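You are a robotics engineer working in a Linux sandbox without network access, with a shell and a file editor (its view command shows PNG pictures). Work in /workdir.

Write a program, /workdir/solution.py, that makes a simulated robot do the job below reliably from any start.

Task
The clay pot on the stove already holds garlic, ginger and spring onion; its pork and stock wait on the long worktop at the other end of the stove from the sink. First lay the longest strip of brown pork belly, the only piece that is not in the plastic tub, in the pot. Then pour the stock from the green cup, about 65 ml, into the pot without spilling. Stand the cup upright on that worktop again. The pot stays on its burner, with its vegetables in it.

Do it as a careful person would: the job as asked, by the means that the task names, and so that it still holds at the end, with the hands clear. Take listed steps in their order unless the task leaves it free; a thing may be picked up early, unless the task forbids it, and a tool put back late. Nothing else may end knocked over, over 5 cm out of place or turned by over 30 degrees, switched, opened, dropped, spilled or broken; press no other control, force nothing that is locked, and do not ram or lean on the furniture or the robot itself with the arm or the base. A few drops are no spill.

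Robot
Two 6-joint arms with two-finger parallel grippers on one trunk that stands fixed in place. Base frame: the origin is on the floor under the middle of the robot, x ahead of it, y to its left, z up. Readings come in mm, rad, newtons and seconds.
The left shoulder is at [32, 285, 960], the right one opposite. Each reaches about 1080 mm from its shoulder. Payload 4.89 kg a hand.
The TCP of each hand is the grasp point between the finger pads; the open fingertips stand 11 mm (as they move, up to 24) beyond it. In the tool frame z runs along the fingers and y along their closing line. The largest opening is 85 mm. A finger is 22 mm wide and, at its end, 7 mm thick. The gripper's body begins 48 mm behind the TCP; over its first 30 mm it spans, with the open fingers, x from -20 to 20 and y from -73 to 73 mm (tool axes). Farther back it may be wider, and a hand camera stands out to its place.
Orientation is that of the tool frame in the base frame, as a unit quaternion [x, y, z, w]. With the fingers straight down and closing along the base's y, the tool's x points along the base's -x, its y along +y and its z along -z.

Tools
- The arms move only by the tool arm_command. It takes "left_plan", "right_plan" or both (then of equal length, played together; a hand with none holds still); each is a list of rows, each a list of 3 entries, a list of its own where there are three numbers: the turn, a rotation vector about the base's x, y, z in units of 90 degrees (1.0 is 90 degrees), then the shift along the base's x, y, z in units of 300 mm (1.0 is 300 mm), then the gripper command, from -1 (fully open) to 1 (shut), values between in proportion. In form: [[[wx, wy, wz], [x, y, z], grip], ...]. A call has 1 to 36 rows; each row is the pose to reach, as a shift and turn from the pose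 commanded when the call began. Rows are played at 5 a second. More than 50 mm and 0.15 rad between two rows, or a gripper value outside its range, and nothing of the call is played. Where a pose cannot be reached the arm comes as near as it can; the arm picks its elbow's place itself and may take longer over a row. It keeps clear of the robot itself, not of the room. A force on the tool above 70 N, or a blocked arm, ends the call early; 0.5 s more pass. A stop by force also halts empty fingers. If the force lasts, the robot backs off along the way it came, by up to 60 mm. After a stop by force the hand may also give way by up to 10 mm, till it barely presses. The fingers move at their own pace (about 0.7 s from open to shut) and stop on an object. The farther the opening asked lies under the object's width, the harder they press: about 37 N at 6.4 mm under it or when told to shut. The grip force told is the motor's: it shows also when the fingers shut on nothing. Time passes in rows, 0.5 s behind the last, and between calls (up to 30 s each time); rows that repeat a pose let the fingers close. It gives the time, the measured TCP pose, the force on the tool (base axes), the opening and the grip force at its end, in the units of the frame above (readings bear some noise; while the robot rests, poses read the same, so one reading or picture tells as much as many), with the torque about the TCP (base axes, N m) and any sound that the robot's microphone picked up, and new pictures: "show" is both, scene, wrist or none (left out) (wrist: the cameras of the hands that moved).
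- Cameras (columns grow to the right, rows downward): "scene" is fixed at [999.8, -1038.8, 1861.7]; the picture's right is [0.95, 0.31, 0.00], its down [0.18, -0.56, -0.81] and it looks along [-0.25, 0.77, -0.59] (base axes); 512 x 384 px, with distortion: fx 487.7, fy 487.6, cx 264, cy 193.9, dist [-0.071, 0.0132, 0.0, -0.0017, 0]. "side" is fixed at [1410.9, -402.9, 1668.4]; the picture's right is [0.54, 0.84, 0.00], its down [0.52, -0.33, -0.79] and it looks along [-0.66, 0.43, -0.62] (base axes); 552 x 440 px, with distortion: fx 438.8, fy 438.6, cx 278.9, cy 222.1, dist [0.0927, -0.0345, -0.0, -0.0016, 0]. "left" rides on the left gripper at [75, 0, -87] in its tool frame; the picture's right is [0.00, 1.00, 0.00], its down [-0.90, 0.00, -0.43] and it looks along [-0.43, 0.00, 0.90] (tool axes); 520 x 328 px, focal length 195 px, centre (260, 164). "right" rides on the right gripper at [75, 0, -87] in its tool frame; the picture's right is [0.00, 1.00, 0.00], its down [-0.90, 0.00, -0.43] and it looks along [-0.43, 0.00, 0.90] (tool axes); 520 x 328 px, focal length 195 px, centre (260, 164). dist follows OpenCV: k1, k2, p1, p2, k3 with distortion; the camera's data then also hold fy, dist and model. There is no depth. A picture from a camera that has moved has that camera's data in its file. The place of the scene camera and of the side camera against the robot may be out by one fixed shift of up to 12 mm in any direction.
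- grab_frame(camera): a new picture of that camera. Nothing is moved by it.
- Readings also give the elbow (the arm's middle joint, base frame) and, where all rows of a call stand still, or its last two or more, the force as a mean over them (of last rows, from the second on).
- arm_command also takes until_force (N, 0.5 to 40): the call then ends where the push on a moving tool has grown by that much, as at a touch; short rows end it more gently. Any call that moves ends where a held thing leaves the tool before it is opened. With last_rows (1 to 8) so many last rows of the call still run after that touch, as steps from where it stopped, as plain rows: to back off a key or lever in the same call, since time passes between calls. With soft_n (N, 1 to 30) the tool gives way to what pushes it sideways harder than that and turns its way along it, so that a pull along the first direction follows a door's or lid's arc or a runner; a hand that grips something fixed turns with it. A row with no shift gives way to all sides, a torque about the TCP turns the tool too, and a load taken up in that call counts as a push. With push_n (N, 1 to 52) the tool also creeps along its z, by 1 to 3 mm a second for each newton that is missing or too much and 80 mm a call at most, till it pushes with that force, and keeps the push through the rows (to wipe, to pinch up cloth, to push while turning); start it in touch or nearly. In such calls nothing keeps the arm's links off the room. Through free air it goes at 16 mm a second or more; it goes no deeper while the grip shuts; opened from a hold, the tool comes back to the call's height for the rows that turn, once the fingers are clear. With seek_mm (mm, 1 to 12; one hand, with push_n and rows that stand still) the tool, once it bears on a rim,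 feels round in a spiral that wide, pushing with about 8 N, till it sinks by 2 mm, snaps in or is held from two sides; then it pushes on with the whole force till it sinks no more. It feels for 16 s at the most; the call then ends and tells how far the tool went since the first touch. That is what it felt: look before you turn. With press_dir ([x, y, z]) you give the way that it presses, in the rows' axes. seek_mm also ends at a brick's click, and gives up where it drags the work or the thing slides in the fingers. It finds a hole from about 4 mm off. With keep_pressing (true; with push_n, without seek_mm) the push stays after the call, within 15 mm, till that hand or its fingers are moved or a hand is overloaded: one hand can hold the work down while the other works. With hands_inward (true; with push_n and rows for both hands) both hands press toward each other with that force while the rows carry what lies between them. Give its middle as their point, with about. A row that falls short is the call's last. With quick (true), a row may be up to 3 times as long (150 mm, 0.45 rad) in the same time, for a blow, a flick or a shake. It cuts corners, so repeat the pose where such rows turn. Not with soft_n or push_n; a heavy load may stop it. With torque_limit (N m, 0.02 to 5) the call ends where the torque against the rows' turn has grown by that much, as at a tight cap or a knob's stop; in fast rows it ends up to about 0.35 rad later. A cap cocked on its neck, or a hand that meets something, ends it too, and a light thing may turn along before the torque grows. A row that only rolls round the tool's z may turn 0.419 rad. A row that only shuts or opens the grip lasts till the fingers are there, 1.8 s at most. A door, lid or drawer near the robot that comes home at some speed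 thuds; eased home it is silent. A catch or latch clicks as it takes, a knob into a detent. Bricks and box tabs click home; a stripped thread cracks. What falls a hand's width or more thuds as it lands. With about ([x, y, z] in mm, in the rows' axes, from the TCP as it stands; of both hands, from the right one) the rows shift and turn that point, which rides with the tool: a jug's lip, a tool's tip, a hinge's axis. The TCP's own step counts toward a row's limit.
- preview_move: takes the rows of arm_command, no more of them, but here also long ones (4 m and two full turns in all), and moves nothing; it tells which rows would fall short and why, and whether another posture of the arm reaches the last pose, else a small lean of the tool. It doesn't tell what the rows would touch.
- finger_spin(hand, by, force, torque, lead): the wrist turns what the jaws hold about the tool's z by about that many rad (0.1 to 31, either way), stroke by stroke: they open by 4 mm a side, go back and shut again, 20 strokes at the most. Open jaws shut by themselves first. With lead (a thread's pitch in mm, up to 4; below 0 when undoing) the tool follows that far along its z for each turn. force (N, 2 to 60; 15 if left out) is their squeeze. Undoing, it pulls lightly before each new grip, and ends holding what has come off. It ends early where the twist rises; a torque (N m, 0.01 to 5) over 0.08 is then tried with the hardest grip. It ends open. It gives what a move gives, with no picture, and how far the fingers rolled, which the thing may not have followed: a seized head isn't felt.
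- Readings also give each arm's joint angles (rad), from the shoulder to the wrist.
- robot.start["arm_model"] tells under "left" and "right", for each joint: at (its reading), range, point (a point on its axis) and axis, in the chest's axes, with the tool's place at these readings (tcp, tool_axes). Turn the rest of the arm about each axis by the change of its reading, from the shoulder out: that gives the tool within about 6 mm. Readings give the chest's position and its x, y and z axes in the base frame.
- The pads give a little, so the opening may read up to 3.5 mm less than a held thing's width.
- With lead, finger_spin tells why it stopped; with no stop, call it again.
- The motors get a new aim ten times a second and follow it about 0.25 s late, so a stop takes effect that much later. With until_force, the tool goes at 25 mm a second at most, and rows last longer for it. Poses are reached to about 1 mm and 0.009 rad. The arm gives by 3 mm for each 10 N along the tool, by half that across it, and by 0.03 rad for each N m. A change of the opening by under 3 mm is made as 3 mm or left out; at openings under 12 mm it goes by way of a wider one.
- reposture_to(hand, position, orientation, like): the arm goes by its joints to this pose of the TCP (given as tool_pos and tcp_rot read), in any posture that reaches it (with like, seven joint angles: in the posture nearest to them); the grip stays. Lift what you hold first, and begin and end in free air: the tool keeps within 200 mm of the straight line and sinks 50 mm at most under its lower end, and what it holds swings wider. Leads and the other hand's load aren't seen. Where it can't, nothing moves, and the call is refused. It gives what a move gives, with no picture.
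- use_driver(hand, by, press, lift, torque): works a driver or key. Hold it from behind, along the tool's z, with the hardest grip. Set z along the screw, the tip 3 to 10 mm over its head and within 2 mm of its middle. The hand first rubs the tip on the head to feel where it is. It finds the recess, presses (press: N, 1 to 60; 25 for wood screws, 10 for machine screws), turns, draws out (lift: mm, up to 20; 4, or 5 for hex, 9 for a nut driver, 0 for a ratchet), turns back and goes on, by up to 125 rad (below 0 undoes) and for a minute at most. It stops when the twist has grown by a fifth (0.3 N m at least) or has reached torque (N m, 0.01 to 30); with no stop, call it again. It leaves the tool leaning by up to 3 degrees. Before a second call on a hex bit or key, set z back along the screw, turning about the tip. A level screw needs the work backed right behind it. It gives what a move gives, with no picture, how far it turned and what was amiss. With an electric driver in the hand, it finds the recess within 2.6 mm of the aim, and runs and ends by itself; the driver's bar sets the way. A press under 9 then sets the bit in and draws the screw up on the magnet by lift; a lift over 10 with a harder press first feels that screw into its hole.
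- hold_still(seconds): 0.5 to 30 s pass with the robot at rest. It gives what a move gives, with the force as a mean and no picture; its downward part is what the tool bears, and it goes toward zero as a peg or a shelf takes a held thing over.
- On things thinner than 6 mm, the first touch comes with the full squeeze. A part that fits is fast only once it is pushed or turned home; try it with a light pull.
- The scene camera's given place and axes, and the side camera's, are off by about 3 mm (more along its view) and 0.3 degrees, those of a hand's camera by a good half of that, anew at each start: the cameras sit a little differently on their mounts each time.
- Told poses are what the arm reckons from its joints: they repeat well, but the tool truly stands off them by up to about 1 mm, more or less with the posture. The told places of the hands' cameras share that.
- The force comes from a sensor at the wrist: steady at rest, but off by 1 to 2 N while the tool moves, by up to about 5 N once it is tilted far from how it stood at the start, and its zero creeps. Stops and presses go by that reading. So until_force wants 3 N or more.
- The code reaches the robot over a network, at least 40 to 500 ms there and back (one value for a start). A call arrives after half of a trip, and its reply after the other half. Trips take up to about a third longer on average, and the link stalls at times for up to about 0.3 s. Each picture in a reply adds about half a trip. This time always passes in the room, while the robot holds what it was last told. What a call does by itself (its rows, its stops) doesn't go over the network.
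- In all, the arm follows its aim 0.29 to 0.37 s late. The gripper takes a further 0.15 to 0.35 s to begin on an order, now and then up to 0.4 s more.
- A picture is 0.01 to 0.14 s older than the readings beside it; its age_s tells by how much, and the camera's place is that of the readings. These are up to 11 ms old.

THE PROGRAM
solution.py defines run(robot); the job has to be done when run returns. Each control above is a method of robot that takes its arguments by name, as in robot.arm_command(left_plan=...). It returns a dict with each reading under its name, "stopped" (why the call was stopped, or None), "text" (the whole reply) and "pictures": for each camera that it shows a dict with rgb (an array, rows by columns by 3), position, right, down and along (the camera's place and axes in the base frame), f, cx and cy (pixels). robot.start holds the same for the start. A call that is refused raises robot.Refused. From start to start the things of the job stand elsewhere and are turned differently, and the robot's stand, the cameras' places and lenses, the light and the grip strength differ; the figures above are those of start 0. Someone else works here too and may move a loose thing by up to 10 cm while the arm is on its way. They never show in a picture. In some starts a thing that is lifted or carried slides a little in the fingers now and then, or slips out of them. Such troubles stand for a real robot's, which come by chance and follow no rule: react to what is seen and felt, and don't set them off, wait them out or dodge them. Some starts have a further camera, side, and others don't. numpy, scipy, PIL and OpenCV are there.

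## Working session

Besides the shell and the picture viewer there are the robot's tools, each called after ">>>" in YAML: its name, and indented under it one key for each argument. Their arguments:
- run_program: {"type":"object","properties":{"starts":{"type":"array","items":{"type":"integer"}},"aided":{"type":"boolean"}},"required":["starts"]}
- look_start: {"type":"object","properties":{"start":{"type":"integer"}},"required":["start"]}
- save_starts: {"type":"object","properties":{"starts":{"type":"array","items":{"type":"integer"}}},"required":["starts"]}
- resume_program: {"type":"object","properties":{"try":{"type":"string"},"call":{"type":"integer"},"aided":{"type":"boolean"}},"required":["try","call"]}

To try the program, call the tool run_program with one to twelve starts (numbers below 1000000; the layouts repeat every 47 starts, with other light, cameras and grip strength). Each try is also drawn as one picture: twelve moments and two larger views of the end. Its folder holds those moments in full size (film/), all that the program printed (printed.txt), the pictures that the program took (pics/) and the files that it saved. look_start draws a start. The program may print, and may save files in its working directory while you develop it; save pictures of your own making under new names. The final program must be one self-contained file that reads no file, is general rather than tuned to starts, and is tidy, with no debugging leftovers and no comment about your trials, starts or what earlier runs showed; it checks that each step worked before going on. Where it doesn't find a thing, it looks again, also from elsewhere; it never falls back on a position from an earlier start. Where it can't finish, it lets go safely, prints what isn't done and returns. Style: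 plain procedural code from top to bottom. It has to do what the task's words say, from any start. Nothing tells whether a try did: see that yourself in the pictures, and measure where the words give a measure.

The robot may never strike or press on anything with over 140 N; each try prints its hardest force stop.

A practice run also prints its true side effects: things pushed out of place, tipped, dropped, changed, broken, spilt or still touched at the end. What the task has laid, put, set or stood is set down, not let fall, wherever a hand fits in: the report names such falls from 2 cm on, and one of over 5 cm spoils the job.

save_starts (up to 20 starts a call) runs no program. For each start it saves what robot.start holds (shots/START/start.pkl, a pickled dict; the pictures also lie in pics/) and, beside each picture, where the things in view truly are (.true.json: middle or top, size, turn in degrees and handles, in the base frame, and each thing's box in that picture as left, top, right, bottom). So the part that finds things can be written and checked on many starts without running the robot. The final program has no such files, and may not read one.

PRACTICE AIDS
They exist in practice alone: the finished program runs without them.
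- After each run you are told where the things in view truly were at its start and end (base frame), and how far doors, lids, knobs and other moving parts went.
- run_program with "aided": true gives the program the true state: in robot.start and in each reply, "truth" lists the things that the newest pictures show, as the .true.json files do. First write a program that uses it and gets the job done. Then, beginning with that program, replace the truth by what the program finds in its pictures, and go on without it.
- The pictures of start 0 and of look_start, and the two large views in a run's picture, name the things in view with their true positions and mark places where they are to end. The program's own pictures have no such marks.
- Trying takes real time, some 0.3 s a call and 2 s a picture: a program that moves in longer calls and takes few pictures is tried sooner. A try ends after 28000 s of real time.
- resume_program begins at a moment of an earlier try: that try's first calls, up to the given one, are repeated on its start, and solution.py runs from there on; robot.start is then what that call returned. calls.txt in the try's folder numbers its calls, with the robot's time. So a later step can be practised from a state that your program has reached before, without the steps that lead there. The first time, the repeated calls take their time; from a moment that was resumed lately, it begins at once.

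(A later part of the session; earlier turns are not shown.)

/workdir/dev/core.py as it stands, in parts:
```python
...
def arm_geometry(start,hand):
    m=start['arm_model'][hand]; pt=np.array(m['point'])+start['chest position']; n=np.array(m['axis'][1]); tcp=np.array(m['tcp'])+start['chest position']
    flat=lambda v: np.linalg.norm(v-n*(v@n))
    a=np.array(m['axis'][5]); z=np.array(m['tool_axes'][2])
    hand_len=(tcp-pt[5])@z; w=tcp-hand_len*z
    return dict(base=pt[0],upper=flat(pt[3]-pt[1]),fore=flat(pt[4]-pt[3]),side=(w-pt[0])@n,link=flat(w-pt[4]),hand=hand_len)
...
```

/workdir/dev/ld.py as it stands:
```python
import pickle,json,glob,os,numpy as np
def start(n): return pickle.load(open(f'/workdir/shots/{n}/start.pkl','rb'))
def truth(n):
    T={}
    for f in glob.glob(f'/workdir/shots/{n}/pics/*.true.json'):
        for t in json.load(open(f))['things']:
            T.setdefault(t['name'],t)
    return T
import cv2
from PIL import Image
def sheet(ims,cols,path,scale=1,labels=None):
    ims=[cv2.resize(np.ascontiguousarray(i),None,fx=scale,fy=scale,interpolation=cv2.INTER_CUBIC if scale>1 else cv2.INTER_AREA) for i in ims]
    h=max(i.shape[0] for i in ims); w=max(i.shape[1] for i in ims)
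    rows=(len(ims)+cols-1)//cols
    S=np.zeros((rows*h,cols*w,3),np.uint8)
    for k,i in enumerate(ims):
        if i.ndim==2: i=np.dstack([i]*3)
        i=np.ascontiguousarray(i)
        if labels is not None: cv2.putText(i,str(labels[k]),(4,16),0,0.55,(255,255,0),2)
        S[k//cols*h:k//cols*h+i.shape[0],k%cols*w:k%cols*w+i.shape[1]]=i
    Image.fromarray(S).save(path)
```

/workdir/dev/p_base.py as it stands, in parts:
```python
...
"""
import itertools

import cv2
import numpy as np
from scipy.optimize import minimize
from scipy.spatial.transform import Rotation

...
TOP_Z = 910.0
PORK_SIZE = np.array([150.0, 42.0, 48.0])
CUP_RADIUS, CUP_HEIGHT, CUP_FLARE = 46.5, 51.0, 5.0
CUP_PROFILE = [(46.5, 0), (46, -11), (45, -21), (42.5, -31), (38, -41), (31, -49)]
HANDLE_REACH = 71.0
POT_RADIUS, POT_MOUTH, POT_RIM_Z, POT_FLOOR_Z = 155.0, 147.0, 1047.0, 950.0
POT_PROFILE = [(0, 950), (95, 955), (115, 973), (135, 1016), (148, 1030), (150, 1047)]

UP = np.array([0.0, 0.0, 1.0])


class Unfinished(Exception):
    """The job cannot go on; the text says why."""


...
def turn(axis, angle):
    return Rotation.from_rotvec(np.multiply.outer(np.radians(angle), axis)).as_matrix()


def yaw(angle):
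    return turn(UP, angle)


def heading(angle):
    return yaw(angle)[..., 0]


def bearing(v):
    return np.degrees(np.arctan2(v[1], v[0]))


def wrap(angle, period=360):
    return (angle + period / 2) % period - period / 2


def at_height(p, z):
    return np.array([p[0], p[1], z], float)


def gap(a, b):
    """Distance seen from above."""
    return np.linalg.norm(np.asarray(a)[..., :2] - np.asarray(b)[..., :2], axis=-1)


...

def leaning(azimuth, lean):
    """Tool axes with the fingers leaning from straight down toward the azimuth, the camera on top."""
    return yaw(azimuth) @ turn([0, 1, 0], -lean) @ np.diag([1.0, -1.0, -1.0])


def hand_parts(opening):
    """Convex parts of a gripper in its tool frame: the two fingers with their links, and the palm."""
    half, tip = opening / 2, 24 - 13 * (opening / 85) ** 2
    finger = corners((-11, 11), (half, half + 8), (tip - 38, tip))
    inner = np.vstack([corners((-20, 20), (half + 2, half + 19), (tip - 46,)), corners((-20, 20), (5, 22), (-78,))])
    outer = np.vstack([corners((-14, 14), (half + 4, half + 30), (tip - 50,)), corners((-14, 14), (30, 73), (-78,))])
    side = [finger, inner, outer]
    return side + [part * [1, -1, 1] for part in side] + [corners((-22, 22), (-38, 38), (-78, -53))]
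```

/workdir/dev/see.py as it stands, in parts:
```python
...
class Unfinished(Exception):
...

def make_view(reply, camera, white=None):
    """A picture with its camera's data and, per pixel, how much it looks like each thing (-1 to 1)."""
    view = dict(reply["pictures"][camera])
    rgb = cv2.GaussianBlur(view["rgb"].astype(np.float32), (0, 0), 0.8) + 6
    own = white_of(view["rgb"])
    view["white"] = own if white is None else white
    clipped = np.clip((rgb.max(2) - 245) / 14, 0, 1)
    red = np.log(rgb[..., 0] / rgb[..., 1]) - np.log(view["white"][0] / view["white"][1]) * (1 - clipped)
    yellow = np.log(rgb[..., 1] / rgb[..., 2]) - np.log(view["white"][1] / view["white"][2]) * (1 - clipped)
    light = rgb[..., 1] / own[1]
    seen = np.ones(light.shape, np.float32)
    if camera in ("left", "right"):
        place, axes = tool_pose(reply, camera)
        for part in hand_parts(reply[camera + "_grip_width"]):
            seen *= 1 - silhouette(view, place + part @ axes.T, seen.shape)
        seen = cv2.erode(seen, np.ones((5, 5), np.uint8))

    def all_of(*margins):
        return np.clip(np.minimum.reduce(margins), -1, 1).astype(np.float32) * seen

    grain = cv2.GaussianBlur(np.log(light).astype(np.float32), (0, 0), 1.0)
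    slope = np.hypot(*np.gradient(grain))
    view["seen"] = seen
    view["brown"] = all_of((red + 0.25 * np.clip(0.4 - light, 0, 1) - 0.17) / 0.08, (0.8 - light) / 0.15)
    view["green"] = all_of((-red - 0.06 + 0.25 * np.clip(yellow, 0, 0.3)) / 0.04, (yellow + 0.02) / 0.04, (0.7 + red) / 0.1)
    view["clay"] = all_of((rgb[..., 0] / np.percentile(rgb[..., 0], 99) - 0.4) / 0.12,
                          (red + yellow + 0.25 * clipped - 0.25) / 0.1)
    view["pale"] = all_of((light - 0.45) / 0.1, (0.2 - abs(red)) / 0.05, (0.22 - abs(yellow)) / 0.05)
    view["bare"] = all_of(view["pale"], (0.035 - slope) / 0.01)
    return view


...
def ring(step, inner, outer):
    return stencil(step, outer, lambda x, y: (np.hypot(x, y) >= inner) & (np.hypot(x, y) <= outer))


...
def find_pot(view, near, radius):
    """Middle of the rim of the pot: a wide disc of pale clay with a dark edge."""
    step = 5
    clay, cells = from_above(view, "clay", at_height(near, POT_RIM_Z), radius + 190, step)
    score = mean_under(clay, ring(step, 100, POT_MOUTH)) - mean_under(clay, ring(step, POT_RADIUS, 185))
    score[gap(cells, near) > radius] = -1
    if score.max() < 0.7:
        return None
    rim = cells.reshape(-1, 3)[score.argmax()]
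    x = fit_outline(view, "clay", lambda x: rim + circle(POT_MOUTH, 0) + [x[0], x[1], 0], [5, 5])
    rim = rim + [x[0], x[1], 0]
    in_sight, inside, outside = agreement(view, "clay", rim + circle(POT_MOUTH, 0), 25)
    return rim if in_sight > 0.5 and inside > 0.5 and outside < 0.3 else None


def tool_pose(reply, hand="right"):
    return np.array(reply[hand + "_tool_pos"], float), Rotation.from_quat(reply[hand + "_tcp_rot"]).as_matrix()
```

View /tmp/a.png

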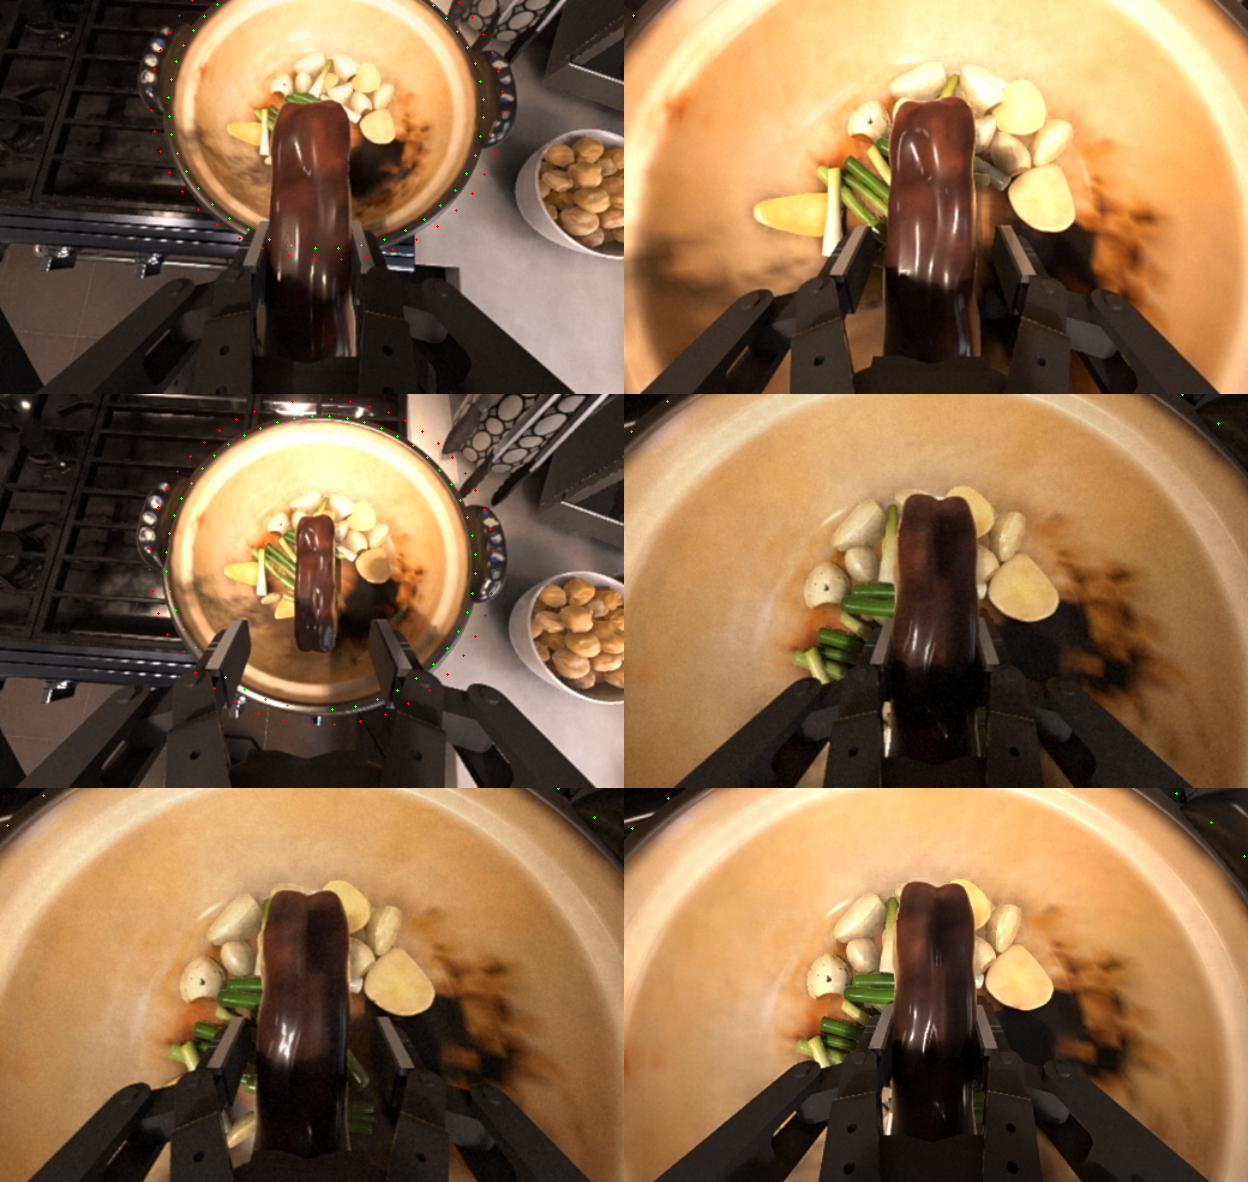

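```bash
cd /workdir/dev; cat inhand.py; cat > t8.py <<'E'
from ld import *; from see import *
import core
print(core.arm_geometry(start(0),'right'))
ims=[]
for d in ['006_start1','007_start2','007_start4','007_start5','007_start6']:
    L=pickle.load(open(f'../runs/{d}/log.pkl','rb')); print(d)
    for i,r in enumerate(L):
        T={t['name']:t for t in r.get('truth',[])}
        if r['right_grip_width']<10 and 'green cup' in T:
            p,R=tool_pose(r); c=T['green cup']
            print(i,r['time'],r['right_grip_width'],r['right_wrist_force'],((c['centre']-p)@R).round(0),c['tilt'],end=' | \n' if i%2 else ' | ')
    if d[-1] in '146':
        idx=[i for i,r in enumerate(L) if r['right_grip_width']<10 and 'right' in r['pictures']]
        ims+=[L[idx[j]]['pictures']['right']['rgb'][60:,80:440] for j in (0,5,11,13)]
    print()
sheet(ims,4,'/tmp/a.png')
L=pickle.load(open(f'../runs/007_start1/log.pkl','rb'))
for r in L[3:9]: print(r['time'],r['right_grip_width'],r['right_gripper_force'],r['stopped'])
E
python t8.py
```

```text
import sys
from ld import *; from core import *
L=pickle.load(open(sys.argv[1]+'/log.pkl','rb'))
for i,r in enumerate(L):
    T={t['name']:t for t in r.get('truth',[])}
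    if r['right_gripper_force']<5: continue
    k='green cup' if r['right_grip_width']<20 else 'long pork belly strip'
    if k in T and r['pictures']:
        R=Rotation.from_quat(r['right_tcp_rot']).as_matrix()
        print(i,r['time'],k[:5],((np.array(T[k]['centre'])-r['right_tool_pos'])@R).round(1),T[k]['tilt'],r['right_grip_width'],r['right_gripper_force'],r['right_wrist_force'],r['right_torque'])
{'base': array([  60.1, -420.1,  960. ]), 'upper': np.float64(425.03447637306795), 'fore': np.float64(392.01676883561663), 'side': np.float64(133.97934034556), 'link': np.float64(99.97502157440661), 'hand': np.float64(242.012)}
006_start1
14 45.4 6.7 [-1.6, 0.1, -0.1] [-20. -52.  32.] 0 | 15 47.0 6.7 [-1.2, 0.6, -2.7] [-21. -52.  34.] 3 | 
16 49.4 6.7 [-1.0, 0.8, -3.0] [-21. -52.  33.] 3 | 17 53.2 6.3 [-1.2, 0.5, -2.4] [-22. -52.  36.] 3 | 
18 59.2 5.5 [0.0, 0.8, -2.2] [-23. -52.  40.] 4 | 19 62.4 5.5 [-0.9, 1.1, -2.1] [-23. -52.  40.] 4 | 
20 64.7 5.5 [-0.6, 0.5, -2.1] [-24. -52.  40.] 4 | 21 68.0 5.9 [-1.2, 0.2, -3.0] [-24. -53.  40.] 32 | 
22 70.8 5.9 [-1.8, 1.2, -2.4] [-23. -53.  39.] 47 | 23 73.7 5.9 [-2.3, 0.9, -1.7] [-23. -52.  39.] 61 | 
24 76.6 4.8 [-3.3, 0.4, -1.7] [-22. -54.  40.] 74 | 25 79.5 4.8 [-3.1, 0.6, -0.8] [-21. -54.  40.] 89 | 
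26 80.9 4.8 [-2.8, 0.7, -1.8] [-21. -54.  41.] 92 | Traceback (most recent call last):
  File "/workdir/dev/t8.py", line 14, in <module>
    ims+=[L[idx[j]]['pictures']['right']['rgb'][60:,80:440] for j in (0,5,11,13)]
            ~~~^^^
IndexError: list index out of range
```

View /tmp/a.png

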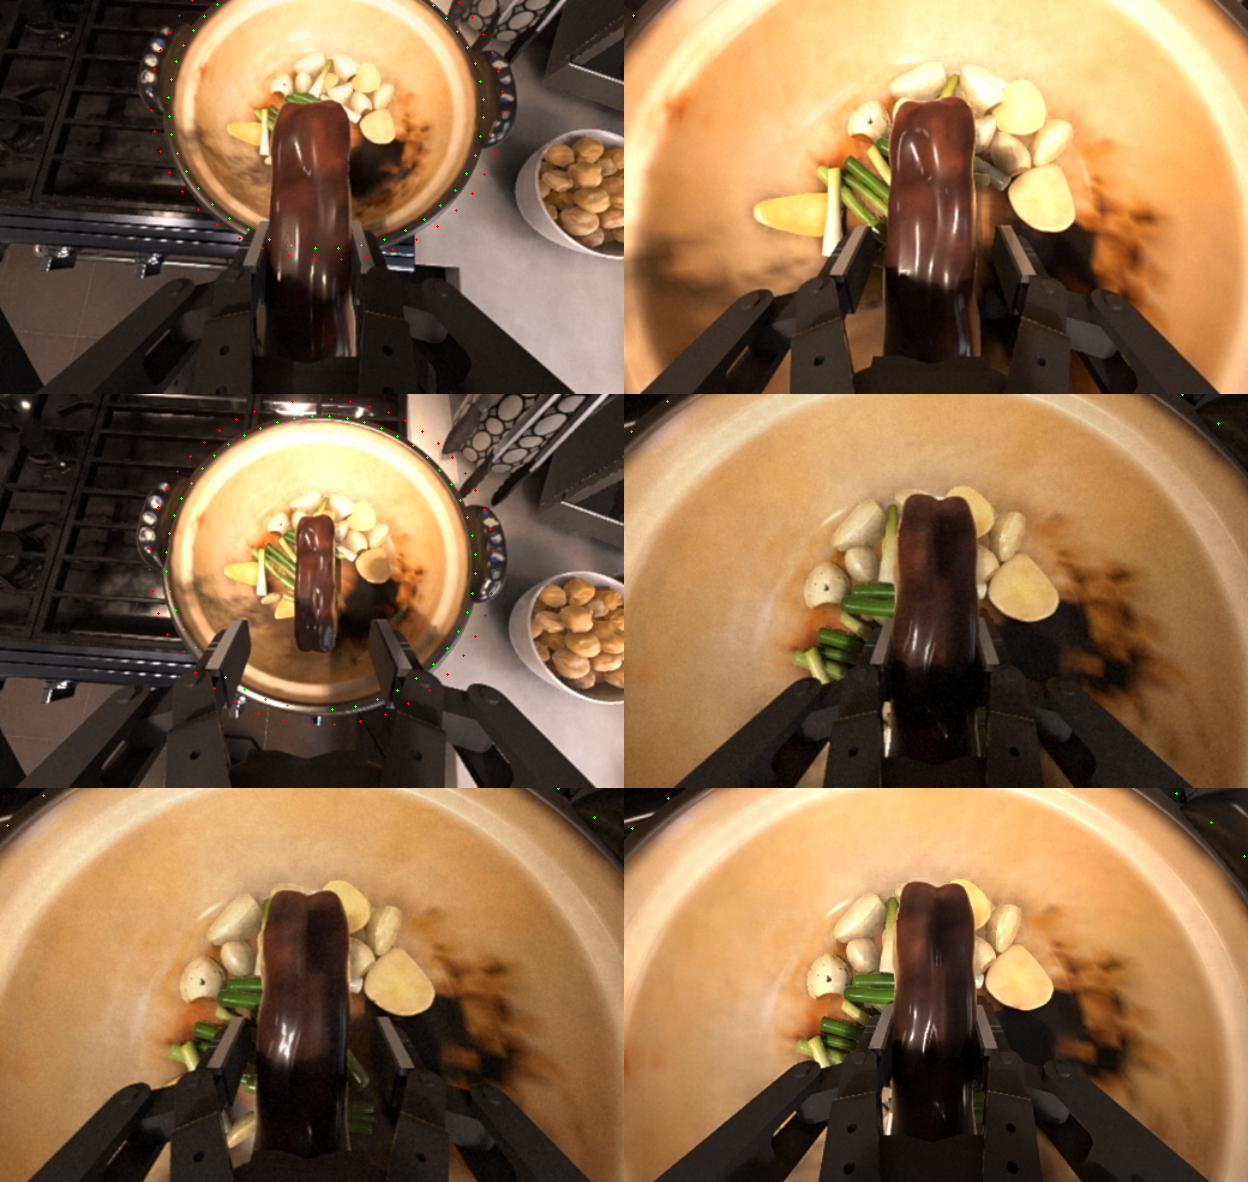

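```bash
cd /workdir/dev; cat > t8.py <<'E'
from ld import *; from see import *
ims=[]
for d in ['007_start2','007_start4','007_start5','007_start6']:
    L=pickle.load(open(f'../runs/{d}/log.pkl','rb')); print(d)
    for i,r in enumerate(L):
        T={t['name']:t for t in r.get('truth',[])}
        if r['right_grip_width']<10 and 'green cup' in T and r['pictures']:
            p,R=tool_pose(r); c=T['green cup']
            print(i,int(r['time']),r['right_grip_width'],r['right_wrist_force'][2],((c['centre']-p)@R).round(0).astype(int),c['tilt'],end=' | ')
    if d[-1] in '456':
        idx=[i for i,r in enumerate(L) if r['right_grip_width']<10 and 'right' in r['pictures']]
        ims+=[L[idx[j]]['pictures']['right']['rgb'][60:,60:400] for j in (0,5,8,11)]
    print()
sheet(ims,4,'/tmp/b.png')
L=pickle.load(open(f'../runs/007_start1/log.pkl','rb'))
for r in L[3:9]: print(r['time'],r['right_grip_width'],r['right_gripper_force'],r['stopped'])
E
python t8.py
```

```text
007_start2
14 44 7.6 1.2 [-20 -51  28] 0 | 15 46 7.1 -2.9 [-21 -49  29] 2 | 16 49 7.1 -2.7 [-20 -49  29] 2 | 17 53 7.1 -2.0 [-21 -50  29] 2 | 18 58 7.1 -3.2 [-20 -50  30] 2 | 19 61 7.1 -2.2 [-20 -50  29] 3 | 20 63 7.1 -1.9 [-20 -49  30] 3 | 21 66 7.1 -3.3 [-20 -50  30] 32 | 22 71 7.1 -2.0 [-21 -50  30] 67 | 23 75 7.1 -2.4 [-20 -52  30] 102 | 24 78 7.1 -1.9 [-21 -51  29] 102 | 25 83 6.7 -0.7 [-19 -50  32] 5 | 26 85 6.7 -1.4 [-19 -50  32] 5 | 27 87 6.7 -2.0 [-19 -50  32] 5 | 29 94 6.7 -1.4 [-19 -50  32] 5 | 30 96 6.7 -0.3 [-19 -50  32] 5 | 
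007_start4
14 48 7.0 -0.4 [-19 -51  29] 0 | 15 50 7.0 -3.9 [-20 -51  30] 3 | 16 52 7.0 -4.0 [-20 -51  30] 3 | 17 56 7.0 -3.3 [-19 -50  30] 3 | 18 61 6.7 -3.2 [-19 -51  34] 5 | 19 64 6.7 -3.5 [-20 -51  35] 5 | 20 66 6.7 -2.5 [-19 -51  35] 5 | 21 69 6.7 -3.8 [-20 -50  35] 33 | 22 74 6.4 -3.8 [-19 -51  36] 67 | 23 78 6.4 -3.8 [-19 -51  36] 101 | 24 80 6.4 -3.3 [-19 -51  36] 101 | 25 85 6.4 -2.3 [-19 -52  39] 7 | 26 87 6.4 -2.8 [-19 -52  39] 7 | 27 89 5.8 -3.0 [-21 -52  41] 8 | 29 95 4.8 -2.5 [-20 -52  43] 8 | 30 97 4.8 -2.0 [-20 -52  43] 8 | 
007_start5
14 47 7.0 -0.6 [-17 -54  29] 0 | 15 49 7.0 -3.4 [-18 -52  30] 2 | 16 51 7.0 -3.8 [-18 -52  31] 2 | 17 55 7.0 -3.1 [-19 -52  31] 2 | 18 60 7.0 -2.7 [-19 -52  31] 3 | 19 63 7.0 -3.0 [-19 -52  31] 3 | 20 65 7.0 -2.7 [-18 -52  31] 3 | 21 68 7.0 -3.6 [-18 -51  31] 33 | 22 72 6.7 -4.1 [-17 -50  33] 67 | 23 76 6.7 -5.6 [-17 -49  34] 102 | 24 79 6.7 -5.6 [-17 -49  34] 102 | 25 83 6.7 -2.0 [-16 -52  34] 5 | 26 85 6.1 -2.7 [-16 -53  38] 8 | 27 87 6.1 -2.4 [-16 -53  38] 8 | 29 92 6.1 -1.7 [-16 -52  38] 8 | 30 94 6.1 -0.3 [-16 -53  37] 8 | 
007_start6
14 44 7.3 1.7 [-19 -51  28] 0 | 15 46 7.3 -1.1 [-21 -51  30] 3 | 16 48 7.3 -1.6 [-20 -51  30] 3 | 17 53 6.7 -1.1 [-20 -51  33] 4 | 18 58 6.7 -0.9 [-20 -51  33] 4 | 19 61 6.7 -1.1 [-21 -51  33] 4 | 20 63 6.7 -1.0 [-20 -51  33] 4 | 21 66 6.7 -0.9 [-20 -51  33] 33 | 22 71 6.7 0.0 [-20 -51  33] 67 | 23 75 6.7 -0.1 [-20 -52  33] 102 | 24 78 6.7 0.5 [-20 -52  33] 102 | 25 83 6.7 0.1 [-20 -51  33] 4 | 26 85 6.7 -0.2 [-20 -51  33] 4 | 27 87 6.7 -0.7 [-20 -51  33] 4 | 29 93 6.7 0.0 [-20 -51  32] 4 | 30 96 6.7 2.0 [-20 -52  33] 4 | 
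16.0 38.1 26.0 None
18.4 32.9 25.7 None
19.6 0.0 20.7 stopped in row 3 (right hand): the held thing left the tool; the commanded pose is now the measured one
23.6 0.0 21.1 None
25.2 0.0 21.2 None
27.7 0.0 20.9 None
```

View /tmp/b.png

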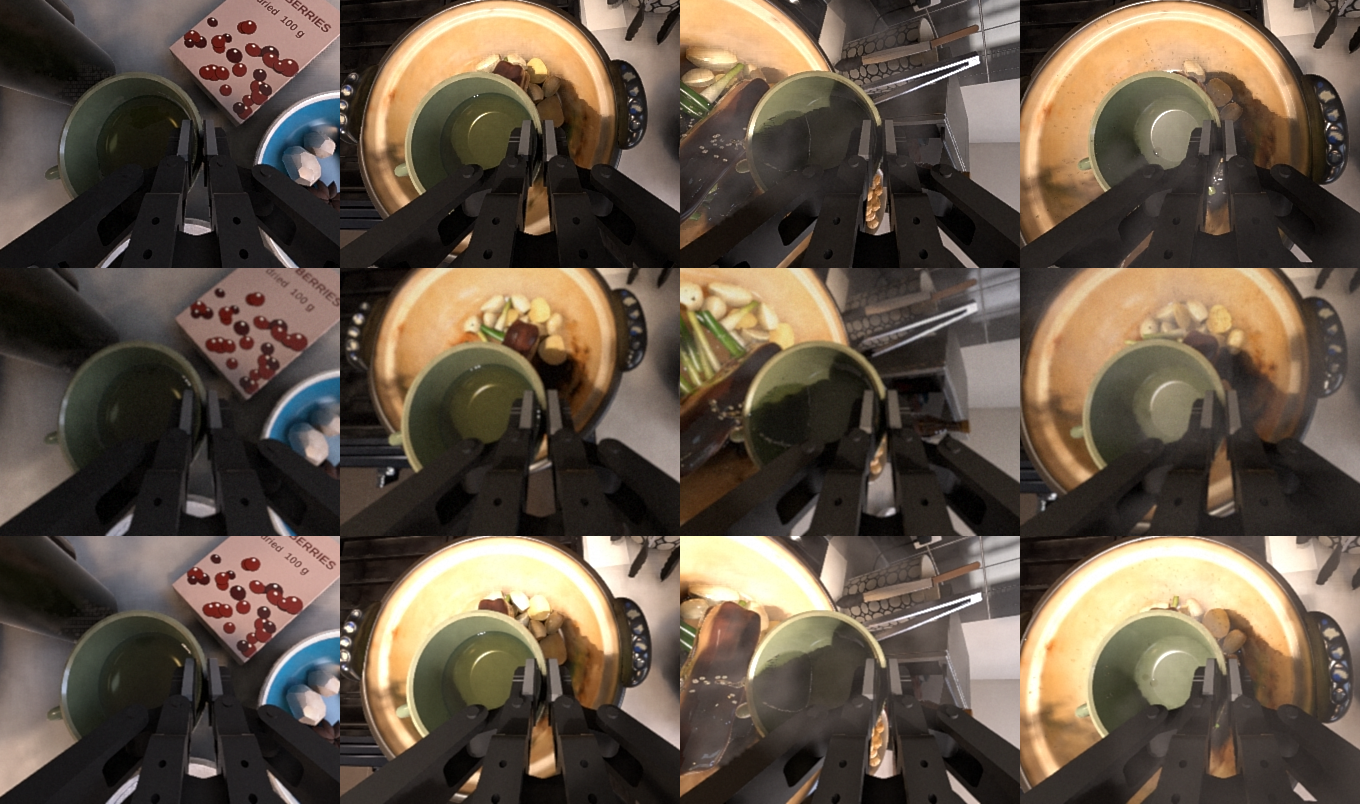

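```bash
cd /workdir/dev; python - <<'E'
from ld import *
s=start(0); print(s['arm_model']['right']['range'], list(s.keys())); print({k:v for k,v in s['pictures']['scene'].items() if k!='rgb'})
E
python - <<'E'
import re
b=open('p_base.py').read()
b=b.replace('''import itertools

import cv2
import numpy as np
from scipy.optimize''','''import itertools
from types import SimpleNamespace

import cv2
import numpy as np
from scipy.optimize''')
b=b.replace('''HANDLE_REACH = 71.0
POT_RADIUS, POT_MOUTH, POT_RIM_Z, POT_FLOOR_Z = 155.0, 147.0, 1047.0, 950.0
POT_PROFILE = [(0, 950), (95, 955), (115, 973), (135, 1016), (148, 1030), (150, 1047)]

UP = np.array([0.0, 0.0, 1.0])


class Unfinished(Exception):
    """The job cannot go on; the text says why."""
''','''POT_MOUTH, POT_MOUTH_Z, POT_OUTSIDE, POT_TOP_Z, POT_BED_Z = 146.0, 1035.0, 175.0, 1047.0, 968.0

# Loads travel at this height and this distance from the arm's base, in front of the tall things by the wall.
CARRY_Z, LANE = 1140.0, 820.0
# Where the hand looks from: bearing and distance from the arm's base, and height.
LOOKOUTS = [(18, 470, 1320), (15, 680, 1240), (42, 600, 1280), (-5, 480, 1260)]
LEAN = 38.0
FAST, SLOW = 200.0, 50.0
ATTEMPTS = 5

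UP = np.array([0.0, 0.0, 1.0])


class Setback(Exception):
    """An attempt at a step has failed; the text says why."""
''')
b=b.replace("return np.degrees(np.arctan2(v[1], v[0]))","return np.degrees(np.arctan2(v[..., 1], v[..., 0]))")
b=b.replace('''def leaning(azimuth, lean):''','''def leaning(azimuth):''').replace("turn([0, 1, 0], -lean)","turn([0, 1, 0], -LEAN)")
b=b.replace('''def hand_parts(opening):''','''def tool_pose(reply, hand="right"):
    return np.array(reply[hand + "_tool_pos"], float), Rotation.from_quat(reply[hand + "_tcp_rot"]).as_matrix()


def angle_between(axes, other):
    return np.degrees(Rotation.from_matrix(axes @ other.T).magnitude())


def hand_parts(opening):''')
open('p_base.py','w').write(b)
s=open('p_see.py').read()
s=s[:s.index('\n\ndef tool_pose')]
s=s.replace('def make_view(reply, camera, white=None):','def make_view(reply, camera, white=None, load=()):')
s=s.replace('''for part in hand_parts(reply[camera + "_grip_width"]):''','''for part in hand_parts(reply[camera + "_grip_width"]) + list(load):''')
s=s.replace('''    view["seen"] = seen
''','''    view["seen"], view["yellow"] = seen, yellow
''')
s=s.replace('''    view["pale"] =''','''    view["dark"] = all_of((0.33 - rgb[..., 1] / np.percentile(rgb[..., 1], 97)) / 0.1)
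    view["pale"] =''')
s=s.replace('''at_height(near, POT_RIM_Z), radius + 190''','''at_height(near, POT_MOUTH_Z), radius + 190''').replace("ring(step, POT_RADIUS, 185)","ring(step, POT_MOUTH + 6, 185)")
open('p_see.py','w').write(s)
E
cat > p_plan.py <<'E'


# ---------------------------------------------------------------- planning

def arm_links(start):
    """The base of the right arm and the lengths of its links, from the robot's own model."""
    model = start["arm_model"]["right"]
    points = np.array(model["point"]) + start["chest position"]
    tcp, along = np.array(model["tcp"]) + start["chest position"], np.array(model["tool_axes"][2])
    normal = np.array(model["axis"][1])
    hand = (tcp - points[5]) @ along
    wrist = tcp - hand * along
    upper, fore, link = (np.linalg.norm(np.cross(v, normal))
                         for v in (points[3] - points[1], points[4] - points[3], wrist - points[4]))
    return SimpleNamespace(base=points[0], span=upper + fore, side=(wrist - points[0]) @ normal, link=link, hand=hand)


def posture(links, place, axes):
    """How the arm stands for a tool pose: spare reach, wrist roll (rad), wrist bend and the wrist's joints."""
    along = axes[..., 2]
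    last = place - links.hand * along
    swing = bearing(last - links.base) - np.degrees(np.arcsin(np.minimum(links.side / gap(last, links.base), 1)))
    normal = heading(swing + 90)
    middle_axis = np.cross(along, normal)
    bend = np.linalg.norm(middle_axis, axis=-1)
    middle_axis = middle_axis / bend[..., None]
    middle = last - links.link * middle_axis
    first = middle - links.side * normal
    roll = np.arctan2((middle_axis * axes[..., 1]).sum(-1), -(middle_axis * axes[..., 0]).sum(-1))
    spare = links.span - np.linalg.norm(first - links.base, axis=-1)
    joints = [first - 30 * normal, first + 50 * normal, middle, middle - 25 * middle_axis, last, last + 100 * along]
    return SimpleNamespace(spare=spare, roll=roll, bend=bend, joints=joints)


def reachable(links, place, axes, margin=1.0):
    """Whether the pose keeps clear of the stretched arm, of the roll's end stop and of the flat wrist."""
    state = posture(links, place, axes)
    return (state.spare > 3 + 7 * margin) & (abs(state.roll) < 3.07 - 0.06 * margin) & (state.bend > 0.3 + 0.1 * margin)


def roll_side(links, place, axes):
    """The camera is on top near both ends of the wrist's roll; this tells which end a pose is at."""
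    return np.sign(posture(links, place, axes).roll)


def at_level(links, place, axes, z):
    """The pose at height z over the place, drawn in toward the arm's base as far as its reach requires."""
    options = at_height(place, z) - np.outer(np.arange(0, 300, 2), heading(bearing(place - links.base)))
    return options[np.argmax(posture(links, options, axes).spare > 10)], axes


def backed_off(pose, distance):
    place, axes = pose
    return place - distance * axes[:, 2], axes


def path_through(links, pose, stops):
    """Rows of tool poses through the stops (pose, speed), in arcs about the arm's base, with eased ends."""
    own = yaw(-bearing(pose[0] - links.base)) @ pose[1]

    def polar(place, axes):
        angle = bearing(place - links.base)
        return [angle, gap(place, links.base), place[2], *Rotation.from_matrix(yaw(-angle) @ axes @ own.T).as_rotvec()]

    knots, times = [polar(*pose)], [0.0]
    for goal, speed in stops:
        times.append(times[-1] + max(np.linalg.norm(goal[0] - pose[0]), 6 * angle_between(goal[1], pose[1]), 1) / speed)
        knots.append(polar(*goal))
        pose = goal
    ticks = np.arange(-2, np.ceil(5 * times[-1]) + 4) / 5
    angle, radius, z, *spin = [np.convolve(np.interp(ticks, times, knot), np.ones(4) / 4, "valid") for knot in zip(*knots)]
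    places = at_height(links.base, 0) + radius[:, None] * heading(angle) + np.outer(z, UP)
    return places, yaw(angle) @ Rotation.from_rotvec(np.transpose(spin)).as_matrix() @ own


def can_pick(links, pose):
    """Whether the hand can close in on the pose and lift from it without crossing the roll's end stop."""
    poses = [pose, backed_off(pose, 200), at_level(links, *pose, CARRY_Z)]
    return all(reachable(links, *p) and roll_side(links, *p) == roll_side(links, *pose) for p in poses)


def pork_grasps(links, pork):
    """Tool poses across the middle of the strip, the best first."""
    place, angle = pork
    outward = bearing(place - links.base)
    options = [(abs(skew) + abs(wrap(angle + end - outward)) / 20, angle + end + skew)
               for end in (0, 180) for skew in range(-12, 13, 2) if abs(wrap(angle + end - outward)) < 115]
    poses = [(place + 9 * UP - 8 * heading(azimuth), leaning(azimuth)) for _, azimuth in sorted(options)]
    return [pose for pose in poses if can_pick(links, pose)]


def pork_bed(links, pot, side):
    """Tool pose that lays the strip as near to the middle of the pot as the arm reaches."""
    outward = bearing(pot - links.base)
    for back in range(8, 56, 2):
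        place = at_height(pot, POT_BED_Z + PORK_SIZE[2] / 2 + 9) - back * heading(outward)
        for skew in sorted(range(-30, 31, 3), key=abs):
            pose = place, leaning(outward + skew)
            if roll_side(links, *pose) == side and can_pick(links, pose):
                return pose
    raise Setback("the middle of the pot is out of reach")


def pinch_pose(rim, cup_axes):
    """Tool pose that pinches the wall on the cup's -y side, with the fingertips well above the stock."""
    axes = turn([1, 0, 0], CUP_FLARE) @ leaning(0)
    return rim + cup_axes @ (np.array([9.0, -42.0, -17.0]) - 24 * axes[:, 2]), cup_axes @ axes


def cup_grasps(links, cup):
    """Pinches that keep off the handle and leave the wrist free to pour to the left, the best first."""
    rim, handle = cup
    azimuths = bearing(rim - links.base) + np.arange(2, 100, 4)
    poses = [pinch_pose(rim, yaw(a)) for a in azimuths if handle is None or abs(wrap(handle - a + 90)) > 42]
    return [pose for pose in poses if can_pick(links, pose)]


def pour_poses(lip, first_yaw, last_yaw):
    """Tool poses that tip the cup by each of POUR_TILTS about the point of its rim opposite the pinch."""
    share = np.interp(POUR_TILTS, [10, 100], [0, 1])
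    cup_axes = yaw(first_yaw + share * (last_yaw - first_yaw)) @ turn([-1, 0, 0], POUR_TILTS)
    heights = POT_TOP_Z + np.interp(POUR_TILTS, [0, 50, 100], [47, 38, 32])
    return pinch_pose(at_height(lip, 0) + np.outer(heights, UP) - CUP_RADIUS * cup_axes[..., 1], cup_axes)


def wrist_clearance(links, places, axes, pot):
    """Least distance of the wrist's joints from the pot with its handles and from the stove."""
    joints = np.array(posture(links, places, axes).joints)
    beside, above = gap(joints, pot) - POT_OUTSIDE, joints[..., 2] - POT_TOP_Z
    from_pot = np.hypot(beside.clip(0), above.clip(0))
    return min(from_pot.min(), joints[..., 2].min() - TOP_Z - 35) - WRIST_RADIUS


def plan_pour(links, pot):
    """The pour that lands nearest to the middle of the pot and keeps the wrist well clear of it."""
    outward = bearing(pot - links.base)
    best = (np.inf, None)
    for back, left, first, last in itertools.product(range(0, 71, 10), (0, 20, 40), (2, 12, 22), range(10, 71, 10)):
        lip = pot + yaw(outward) @ [-back, left, 0]
        places, axes = pour_poses(lip, outward + first, outward + last)
        if reachable(links, places, axes).all():
            room = wrist_clearance(links, places, axes, pot)
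            cost = gap(lip + 10 * heading(outward + 120), pot) - 1.5 * min(room, 45) + 0.1 * abs(last - first)
            if room > 12 and cost < best[0]:
                best = (cost, list(zip(places, axes)))
    if best[1] is None:
        raise Setback("no way of pouring keeps the arm clear of the pot")
    return best[1]
E
sed -i 's/^LEAN = 38.0/LEAN, WRIST_RADIUS = 38.0, 48.0\nPOUR_TILTS = np.arange(0.0, 101, 10)/' p_base.py
cat p_base.py p_see.py p_plan.py > see.py
cat > t9.py <<'E'
from ld import *; from see import *
import time
for n in range(47):
    s=start(n); T=truth(n); L=arm_links(s)
    pot=at_height(T['clay pot']['centre'],1035); pk=T['long pork belly strip']; c=T['green cup']
    g=pork_grasps(L,(np.array(pk['centre']),pk['yaw']))
    rim=at_height(c['centre']-12*heading(c['yaw']),961); cg=cup_grasps(L,(rim,c['yaw']))
    beds=[int(gap(pork_bed(L,pot,sd)[0],pot)) for sd in (1,-1)]
    t=time.time()
    try:
        P=plan_pour(L,pot); pl,ax=map(np.array,zip(*P)); room=wrist_clearance(L,pl,ax,pot)
        G=pinch_pose(np.zeros(3),np.eye(3)); Rc=ax@G[1].T; lip=pl[0]+Rc[0]@(np.array([0,46.5,0])-G[0]); o=bearing(pot-L.base)
        pr=(int(room),((lip-pot)@yaw(o))[:2].round().astype(int).tolist(),int(bearing(Rc[0][:,0])-o),int(bearing(Rc[-1][:,0])-o))
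    except Setback as e: pr=e
    print(n,int(gap(pot,L.base)),beds,'pork',len(g),g and (int(wrap(bearing(g[0][1][:,2])-pk['yaw'],180)),int(wrap(bearing(g[0][1][:,2])-bearing(g[0][0]-L.base)))),'cup',int(gap(rim,L.base)),len(cg),cg and (int(bearing(cg[0][1][:,0])-bearing(rim-L.base)),int(posture(L,*cg[0]).spare)),pr)
print(time.time()-t)
E
python t9.py
```

```text
[[-2.96706, 2.96706], [-1.65806, 1.95477], [0.0, 0.0], [0.03491, 2.86234], [-1.15192, 4.76475], [-2.96706, 2.96706], [-3.05433, 3.05433]] ['stopped', 'text', 'time', 'left_tool_pos', 'left_tcp_rot', 'left_wrist_force', 'left_torque', 'left_grip_width', 'left_gripper_force', 'left_joint angles', 'left_elbow', 'right_tool_pos', 'right_tcp_rot', 'right_wrist_force', 'right_torque', 'right_grip_width', 'right_gripper_force', 'right_joint angles', 'right_elbow', 'chest position', 'chest axes', 'pictures', 'arm_model']
{'position': array([  999.8, -1038.8,  1861.7]), 'right': array([0.9498, 0.3129, 0.    ]), 'down': array([ 0.1837, -0.5576, -0.8096]), 'along': array([-0.2533,  0.7689, -0.587 ]), 'f': 487.7, 'cx': 264.0, 'cy': 193.9, 'fy': 487.6, 'dist': array([-0.071 ,  0.0132,  0.    , -0.0017,  0.    ]), 'model': 'radial', 'age_s': 0.099}
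0 954 [8, 8] pork 13 (0, 36) cup 942 12 (-1, 104) (33, [-10, 0], 21, 39)
1 1054 [28, 36] pork 12 (0, 8) cup 1028 2 (-1, 18) (33, [-70, 0], 2, 20)
2 954 [8, 8] pork 26 (0, 76) cup 942 12 (-1, 103) (33, [-10, 0], 21, 39)
3 1004 [7, 7] pork 13 (0, -56) cup 984 8 (-1, 61) (33, [-20, 0], 2, 40)
4 1004 [8, 8] pork 20 (0, -65) cup 984 8 (-1, 61) (33, [-20, 0], 2, 40)
5 1054 [27, 35] pork 13 (0, -46) cup 1028 2 (-1, 18) (33, [-60, 20], 2, 19)
6 1004 [8, 8] pork 13 (0, 56) cup 984 8 (-1, 61) (33, [-20, 0], 1, 39)
7 954 [7, 7] pork 13 (0, -57) cup 782 18 (-1, 263) (33, [-10, 0], 22, 40)
8 954 [8, 8] pork 8 (0, -20) cup 942 12 (-1, 104) (33, [-10, 0], 22, 40)
9 1004 [7, 7] pork 13 (0, -61) cup 984 8 (-1, 62) (33, [-20, 0], 2, 39)
10 1054 [28, 36] pork 13 (0, 26) cup 1028 2 (-1, 18) (33, [-60, 20], 2, 20)
11 1005 [8, 8] pork 13 (0, 42) cup 1011 5 (-1, 35) (33, [-20, 0], 1, 40)
12 954 [8, 8] pork 16 (0, 67) cup 942 12 (-1, 104) (33, [-10, 0], 21, 39)
13 1004 [7, 7] pork 13 (0, 33) cup 801 17 (-1, 244) (33, [-20, 0], 1, 40)
14 956 [7, 7] pork 6 (-4, -19) cup 970 9 (-1, 76) (33, [-10, 0], 12, 40)
15 1005 [7, 7] pork 13 (0, 35) cup 1011 5 (-1, 34) (33, [-20, 0], 2, 40)
16 1004 [7, 7] pork 13 (0, 56) cup 984 8 (-1, 61) (33, [-20, 0], 2, 40)
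17 1004 [8, 8] pork 11 (0, -29) cup 984 8 (-1, 62) (33, [-20, 0], 2, 40)
18 1004 [7, 7] pork 13 (0, 10) cup 984 8 (-1, 61) (33, [-20, 0], 1, 40)
19 1054 [28, 36] pork 13 (0, 63) cup 1028 2 (-1, 18) (33, [-60, 20], 2, 20)
20 954 [8, 8] pork 13 (0, -36) cup 838 16 (-1, 207) (33, [-10, 0], 21, 39)
21 1006 [7, 7] pork 13 (0, 64) cup 1011 5 (-1, 34) (33, [-20, 0], 2, 39)
22 1004 [8, 8] pork 13 (0, -42) cup 984 8 (-1, 61) (33, [-20, 0], 2, 40)
23 1004 [8, 8] pork 13 (0, 50) cup 984 8 (-1, 61) (33, [-20, 0], 2, 40)
24 1004 [8, 8] pork 13 (0, 51) cup 984 8 (-1, 61) (33, [-20, 0], 2, 40)
25 1004 [8, 8] pork 18 (0, -66) cup 828 16 (-1, 217) (33, [-20, 0], 2, 40)
26 1004 [7, 7] pork 13 (0, 23) cup 984 8 (-1, 61) (33, [-20, 0], 1, 40)
27 956 [8, 8] pork 13 (0, -45) cup 969 9 (-1, 76) (33, [-10, 0], 12, 40)
28 1054 [27, 36] pork 7 (0, 0) cup 1028 2 (-1, 18) (33, [-60, 20], 2, 20)
29 1004 [8, 8] pork 13 (0, 20) cup 984 8 (-1, 61) (33, [-20, 0], 2, 40)
30 1004 [7, 7] pork 13 (0, 58) cup 984 8 (-1, 62) (33, [-20, 0], 2, 40)
31 954 [8, 8] pork 13 (0, -75) cup 942 12 (-1, 104) (33, [-10, 0], 21, 39)
32 956 [8, 8] pork 12 (0, 6) cup 970 9 (-1, 76) (33, [-10, 0], 12, 40)
33 1004 [8, 8] pork 7 (0, -6) cup 984 8 (-1, 61) (33, [-20, 0], 2, 40)
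34 1004 [7, 7] pork 13 (0, 64) cup 984 8 (-1, 61) (33, [-20, 0], 2, 40)
35 1004 [8, 8] pork 13 (0, -39) cup 984 8 (-1, 61) (33, [-20, 0], 2, 40)
36 1054 [28, 36] pork 4 (6, -71) cup 1028 2 (-1, 18) (33, [-60, 20], 1, 20)
37 1006 [7, 7] pork 21 (0, 75) cup 1011 5 (-1, 34) (33, [-20, 0], 2, 40)
38 954 [8, 8] pork 13 (0, 50) cup 942 12 (-1, 104) (33, [-10, 0], 21, 39)
39 954 [7, 7] pork 13 (0, 29) cup 942 12 (-1, 103) (33, [-10, 0], 22, 40)
40 954 [8, 8] pork 7 (4, -6) cup 942 12 (-1, 104) (33, [-10, 0], 21, 39)
41 1054 [28, 36] pork 19 (0, 77) cup 1028 2 (-1, 18) (33, [-60, 20], 2, 20)
42 1004 [7, 7] pork 13 (0, 20) cup 984 8 (-1, 61) (33, [-20, 0], 2, 40)
43 1004 [8, 8] pork 13 (0, 60) cup 984 8 (-1, 62) (33, [-20, 0], 2, 40)
44 1004 [7, 7] pork 13 (0, 25) cup 828 0 [] (33, [-20, 0], 2, 40)
45 1004 [8, 8] pork 6 (6, -5) cup 984 8 (-1, 61) (33, [-20, 0], 2, 40)
46 1054 [27, 36] pork 13 (0, 33) cup 1028 2 (-1, 18) (33, [-60, 20], 2, 20)
0.06950068473815918
```

```bash
cd /workdir/dev; python - <<'E'
s=open('p_plan.py').read()
s=s.replace("(abs(state.roll) < 3.07 - 0.06 * margin)","(abs(state.roll) < 3.05 - 0.04 * margin)")
s=s.replace('''def backed_off(pose, distance):
    place, axes = pose
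    return place - distance * axes[:, 2], axes
''','''def backed_off(links, pose, distance):
    """The pose drawn back along the fingers, from where the camera sees what lies before them."""
    place = pose[0] - distance * pose[1][:, 2]
    return at_level(links, place, pose[1], place[2])
''')
s=s.replace("poses = [pose, backed_off(pose, 200), at_level(links, *pose, CARRY_Z)]","poses = [pose, backed_off(links, pose, FAR_LOOK), at_level(links, *pose, CARRY_Z)]")
i=s.index('def pinch_pose'); j=s.index('def wrist_clearance')
s=s[:i]+'''def pinch_pose(rim, cup_axes, side):
    """Tool pose that pinches the cup's wall on its right (side 1) or left (-1), well above the stock."""
    axes = turn([1, 0, 0], side * CUP_FLARE) @ leaning(0)
    return rim + cup_axes @ (np.array([9.0, -42.0 * side, -17.0]) - 24 * axes[:, 2]), cup_axes @ axes


def pinch_azimuths(links, place, side, skews):
    """Headings of the hand that lie so many degrees off the roll's end stop, toward the side that it pours to."""
    return bearing(place - links.base) - 9 + side * (11 + np.asarray(skews))


def cup_grasps(links, cup):
    """Pinches that keep off the handle and leave the wrist free to roll for the pour, the best first."""
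    rim, handle = cup
    poses = [pinch_pose(rim, yaw(azimuth), side)
             for side in (1, -1) for azimuth in pinch_azimuths(links, rim, side, range(0, 80, 4))
             if handle is None or abs(wrap(handle - azimuth + 90 * side)) > 38]
    return [pose for pose in poses if can_pick(links, pose)]


def pour_poses(lip, first_yaw, last_yaw, side):
    """Tool poses that tip the cup by each of POUR_TILTS about the point of its rim opposite the pinch."""
    share = np.interp(POUR_TILTS, [10, 100], [0, 1])
    cup_axes = yaw(first_yaw + share * (last_yaw - first_yaw)) @ turn([-side, 0, 0], POUR_TILTS)
    heights = POT_TOP_Z + np.interp(POUR_TILTS, [0, 50, 100], [47, 38, 32])
    return pinch_pose(at_height(lip, 0) + np.outer(heights, UP) - side * CUP_RADIUS * cup_axes[..., 1], cup_axes, side)


'''+s[j:]
i=s.index('def plan_pour')
s=s[:i]+'''def plan_pour(links, pot, side):
    """The pour that lands nearest to the middle of the pot and keeps the wrist well clear of it."""
    outward = bearing(pot - links.base)
    firsts, lasts = pinch_azimuths(links, pot, side, (0, 10, 20)), pinch_azimuths(links, pot, side, range(-2, 69, 10))
    best = (np.inf, None)
    for back, across, first, last in itertools.product(range(0, 71, 10), (0, 20, 40), firsts, lasts):
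        lip = pot + yaw(outward) @ [-back, side * across, 0]
        places, axes = pour_poses(lip, first, last, side)
        if reachable(links, places, axes).all():
            room = wrist_clearance(links, places, axes, pot)
            cost = gap(lip + 10 * heading(last + 90 * side), pot) - 1.5 * min(room, 45) + 0.1 * abs(last - first)
            if room > 12 and cost < best[0]:
                best = (cost, list(zip(places, axes)))
    if best[1] is None:
        raise Setback("no way of pouring keeps the arm clear of the pot")
    return best[1]
'''
open('p_plan.py','w').write(s)
E
sed -i 's/^FAST, SLOW = 200.0, 50.0/FAR_LOOK, NEAR_LOOK = 200.0, 70.0\nFAST, SLOW = 200.0, 50.0/' p_base.py
cat p_base.py p_see.py p_plan.py > see.py
cat > t9.py <<'E'
from ld import *; from see import *
for n in (0,1,3,11,14,44,36):
    s=start(n); T=truth(n); L=arm_links(s)
    pot=at_height(T['clay pot']['centre'],1035); pk=T['long pork belly strip']; c=T['green cup']
    g=pork_grasps(L,(np.array(pk['centre']),pk['yaw']))
    rim=at_height(c['centre']-12*heading(c['yaw']),961); cg=cup_grasps(L,(rim,c['yaw']))
    out=[]
    for side in (1,-1):
      try:
        P=plan_pour(L,pot,side); pl,ax=map(np.array,zip(*P)); room=wrist_clearance(L,pl,ax,pot)
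        G=pinch_pose(np.zeros(3),np.eye(3),side); Rc=ax@G[1].T; lip=pl[0]+Rc[0]@(np.array([0,46.5*side,0])-G[0]); o=bearing(pot-L.base)
        out.append((int(room),((lip-pot)@yaw(o))[:2].round().astype(int).tolist(),int(bearing(Rc[0][:,0])-o),int(bearing(Rc[-1][:,0])-o),posture(L,pl,ax).roll[[0,-1]].round(2),((posture(L,pl,ax).joints[0][-1]-pot)@yaw(o)).round()))
      except Setback as e: out.append(e)
    print(n,len(g),[(int(bearing(p[1][:,0])-bearing(rim-L.base)),int(roll_side(L,*p))) for p in cg][::3],out)
E
python t9.py
```

```text
0 13 [(-1, 1), (10, 1), (22, 1), (34, 1), (-16, -1), (-28, -1), (-40, -1)] [(33, [-10, 0], 21, 39, array([2.57, 1.51]), array([-273., -104.,   16.])), (33, [-10, 0], -19, -18, array([-2.89, -1.42]), array([-271., -306.,   17.]))]
1 12 [(-1, 1)] [(33, [-70, 0], 2, 20, array([2.93, 1.47]), array([-277.,  -22.,   16.])), Setback('no way of pouring keeps the arm clear of the pot')]
3 13 [(-1, 1), (10, 1), (22, 1), (-20, -1)] [(31, [-20, 0], 2, 30, array([2.93, 1.49]), array([-257.,  -62.,   16.])), (33, [-60, 0], -20, -18, array([-2.89, -1.42]), array([-321., -306.,   17.]))]
11 13 [(-1, 1), (10, 1)] [(31, [-20, 0], 1, 30, array([2.93, 1.49]), array([-257.,  -62.,   16.])), (33, [-60, 0], -20, -18, array([-2.89, -1.42]), array([-321., -306.,   17.]))]
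14 6 [(-1, 1), (10, 1), (22, 1), (-16, -1), (-28, -1)] [(33, [-10, 0], 12, 40, array([2.75, 1.51]), array([-273., -104.,   16.])), (33, [-10, 0], -20, -18, array([-2.89, -1.42]), array([-271., -306.,   17.]))]
44 13 [(66, 1), (-16, -1), (-28, -1), (-40, -1), (-52, -1), (-64, -1), (-76, -1)] [(31, [-20, 0], 2, 30, array([2.93, 1.49]), array([-258.,  -62.,   16.])), (33, [-60, 0], -20, -18, array([-2.89, -1.42]), array([-321., -306.,   17.]))]
36 11 [(-1, 1)] [(33, [-60, 20], 1, 20, array([2.95, 1.47]), array([-262.,   -2.,   16.])), Setback('no way of pouring keeps the arm clear of the pot')]
```

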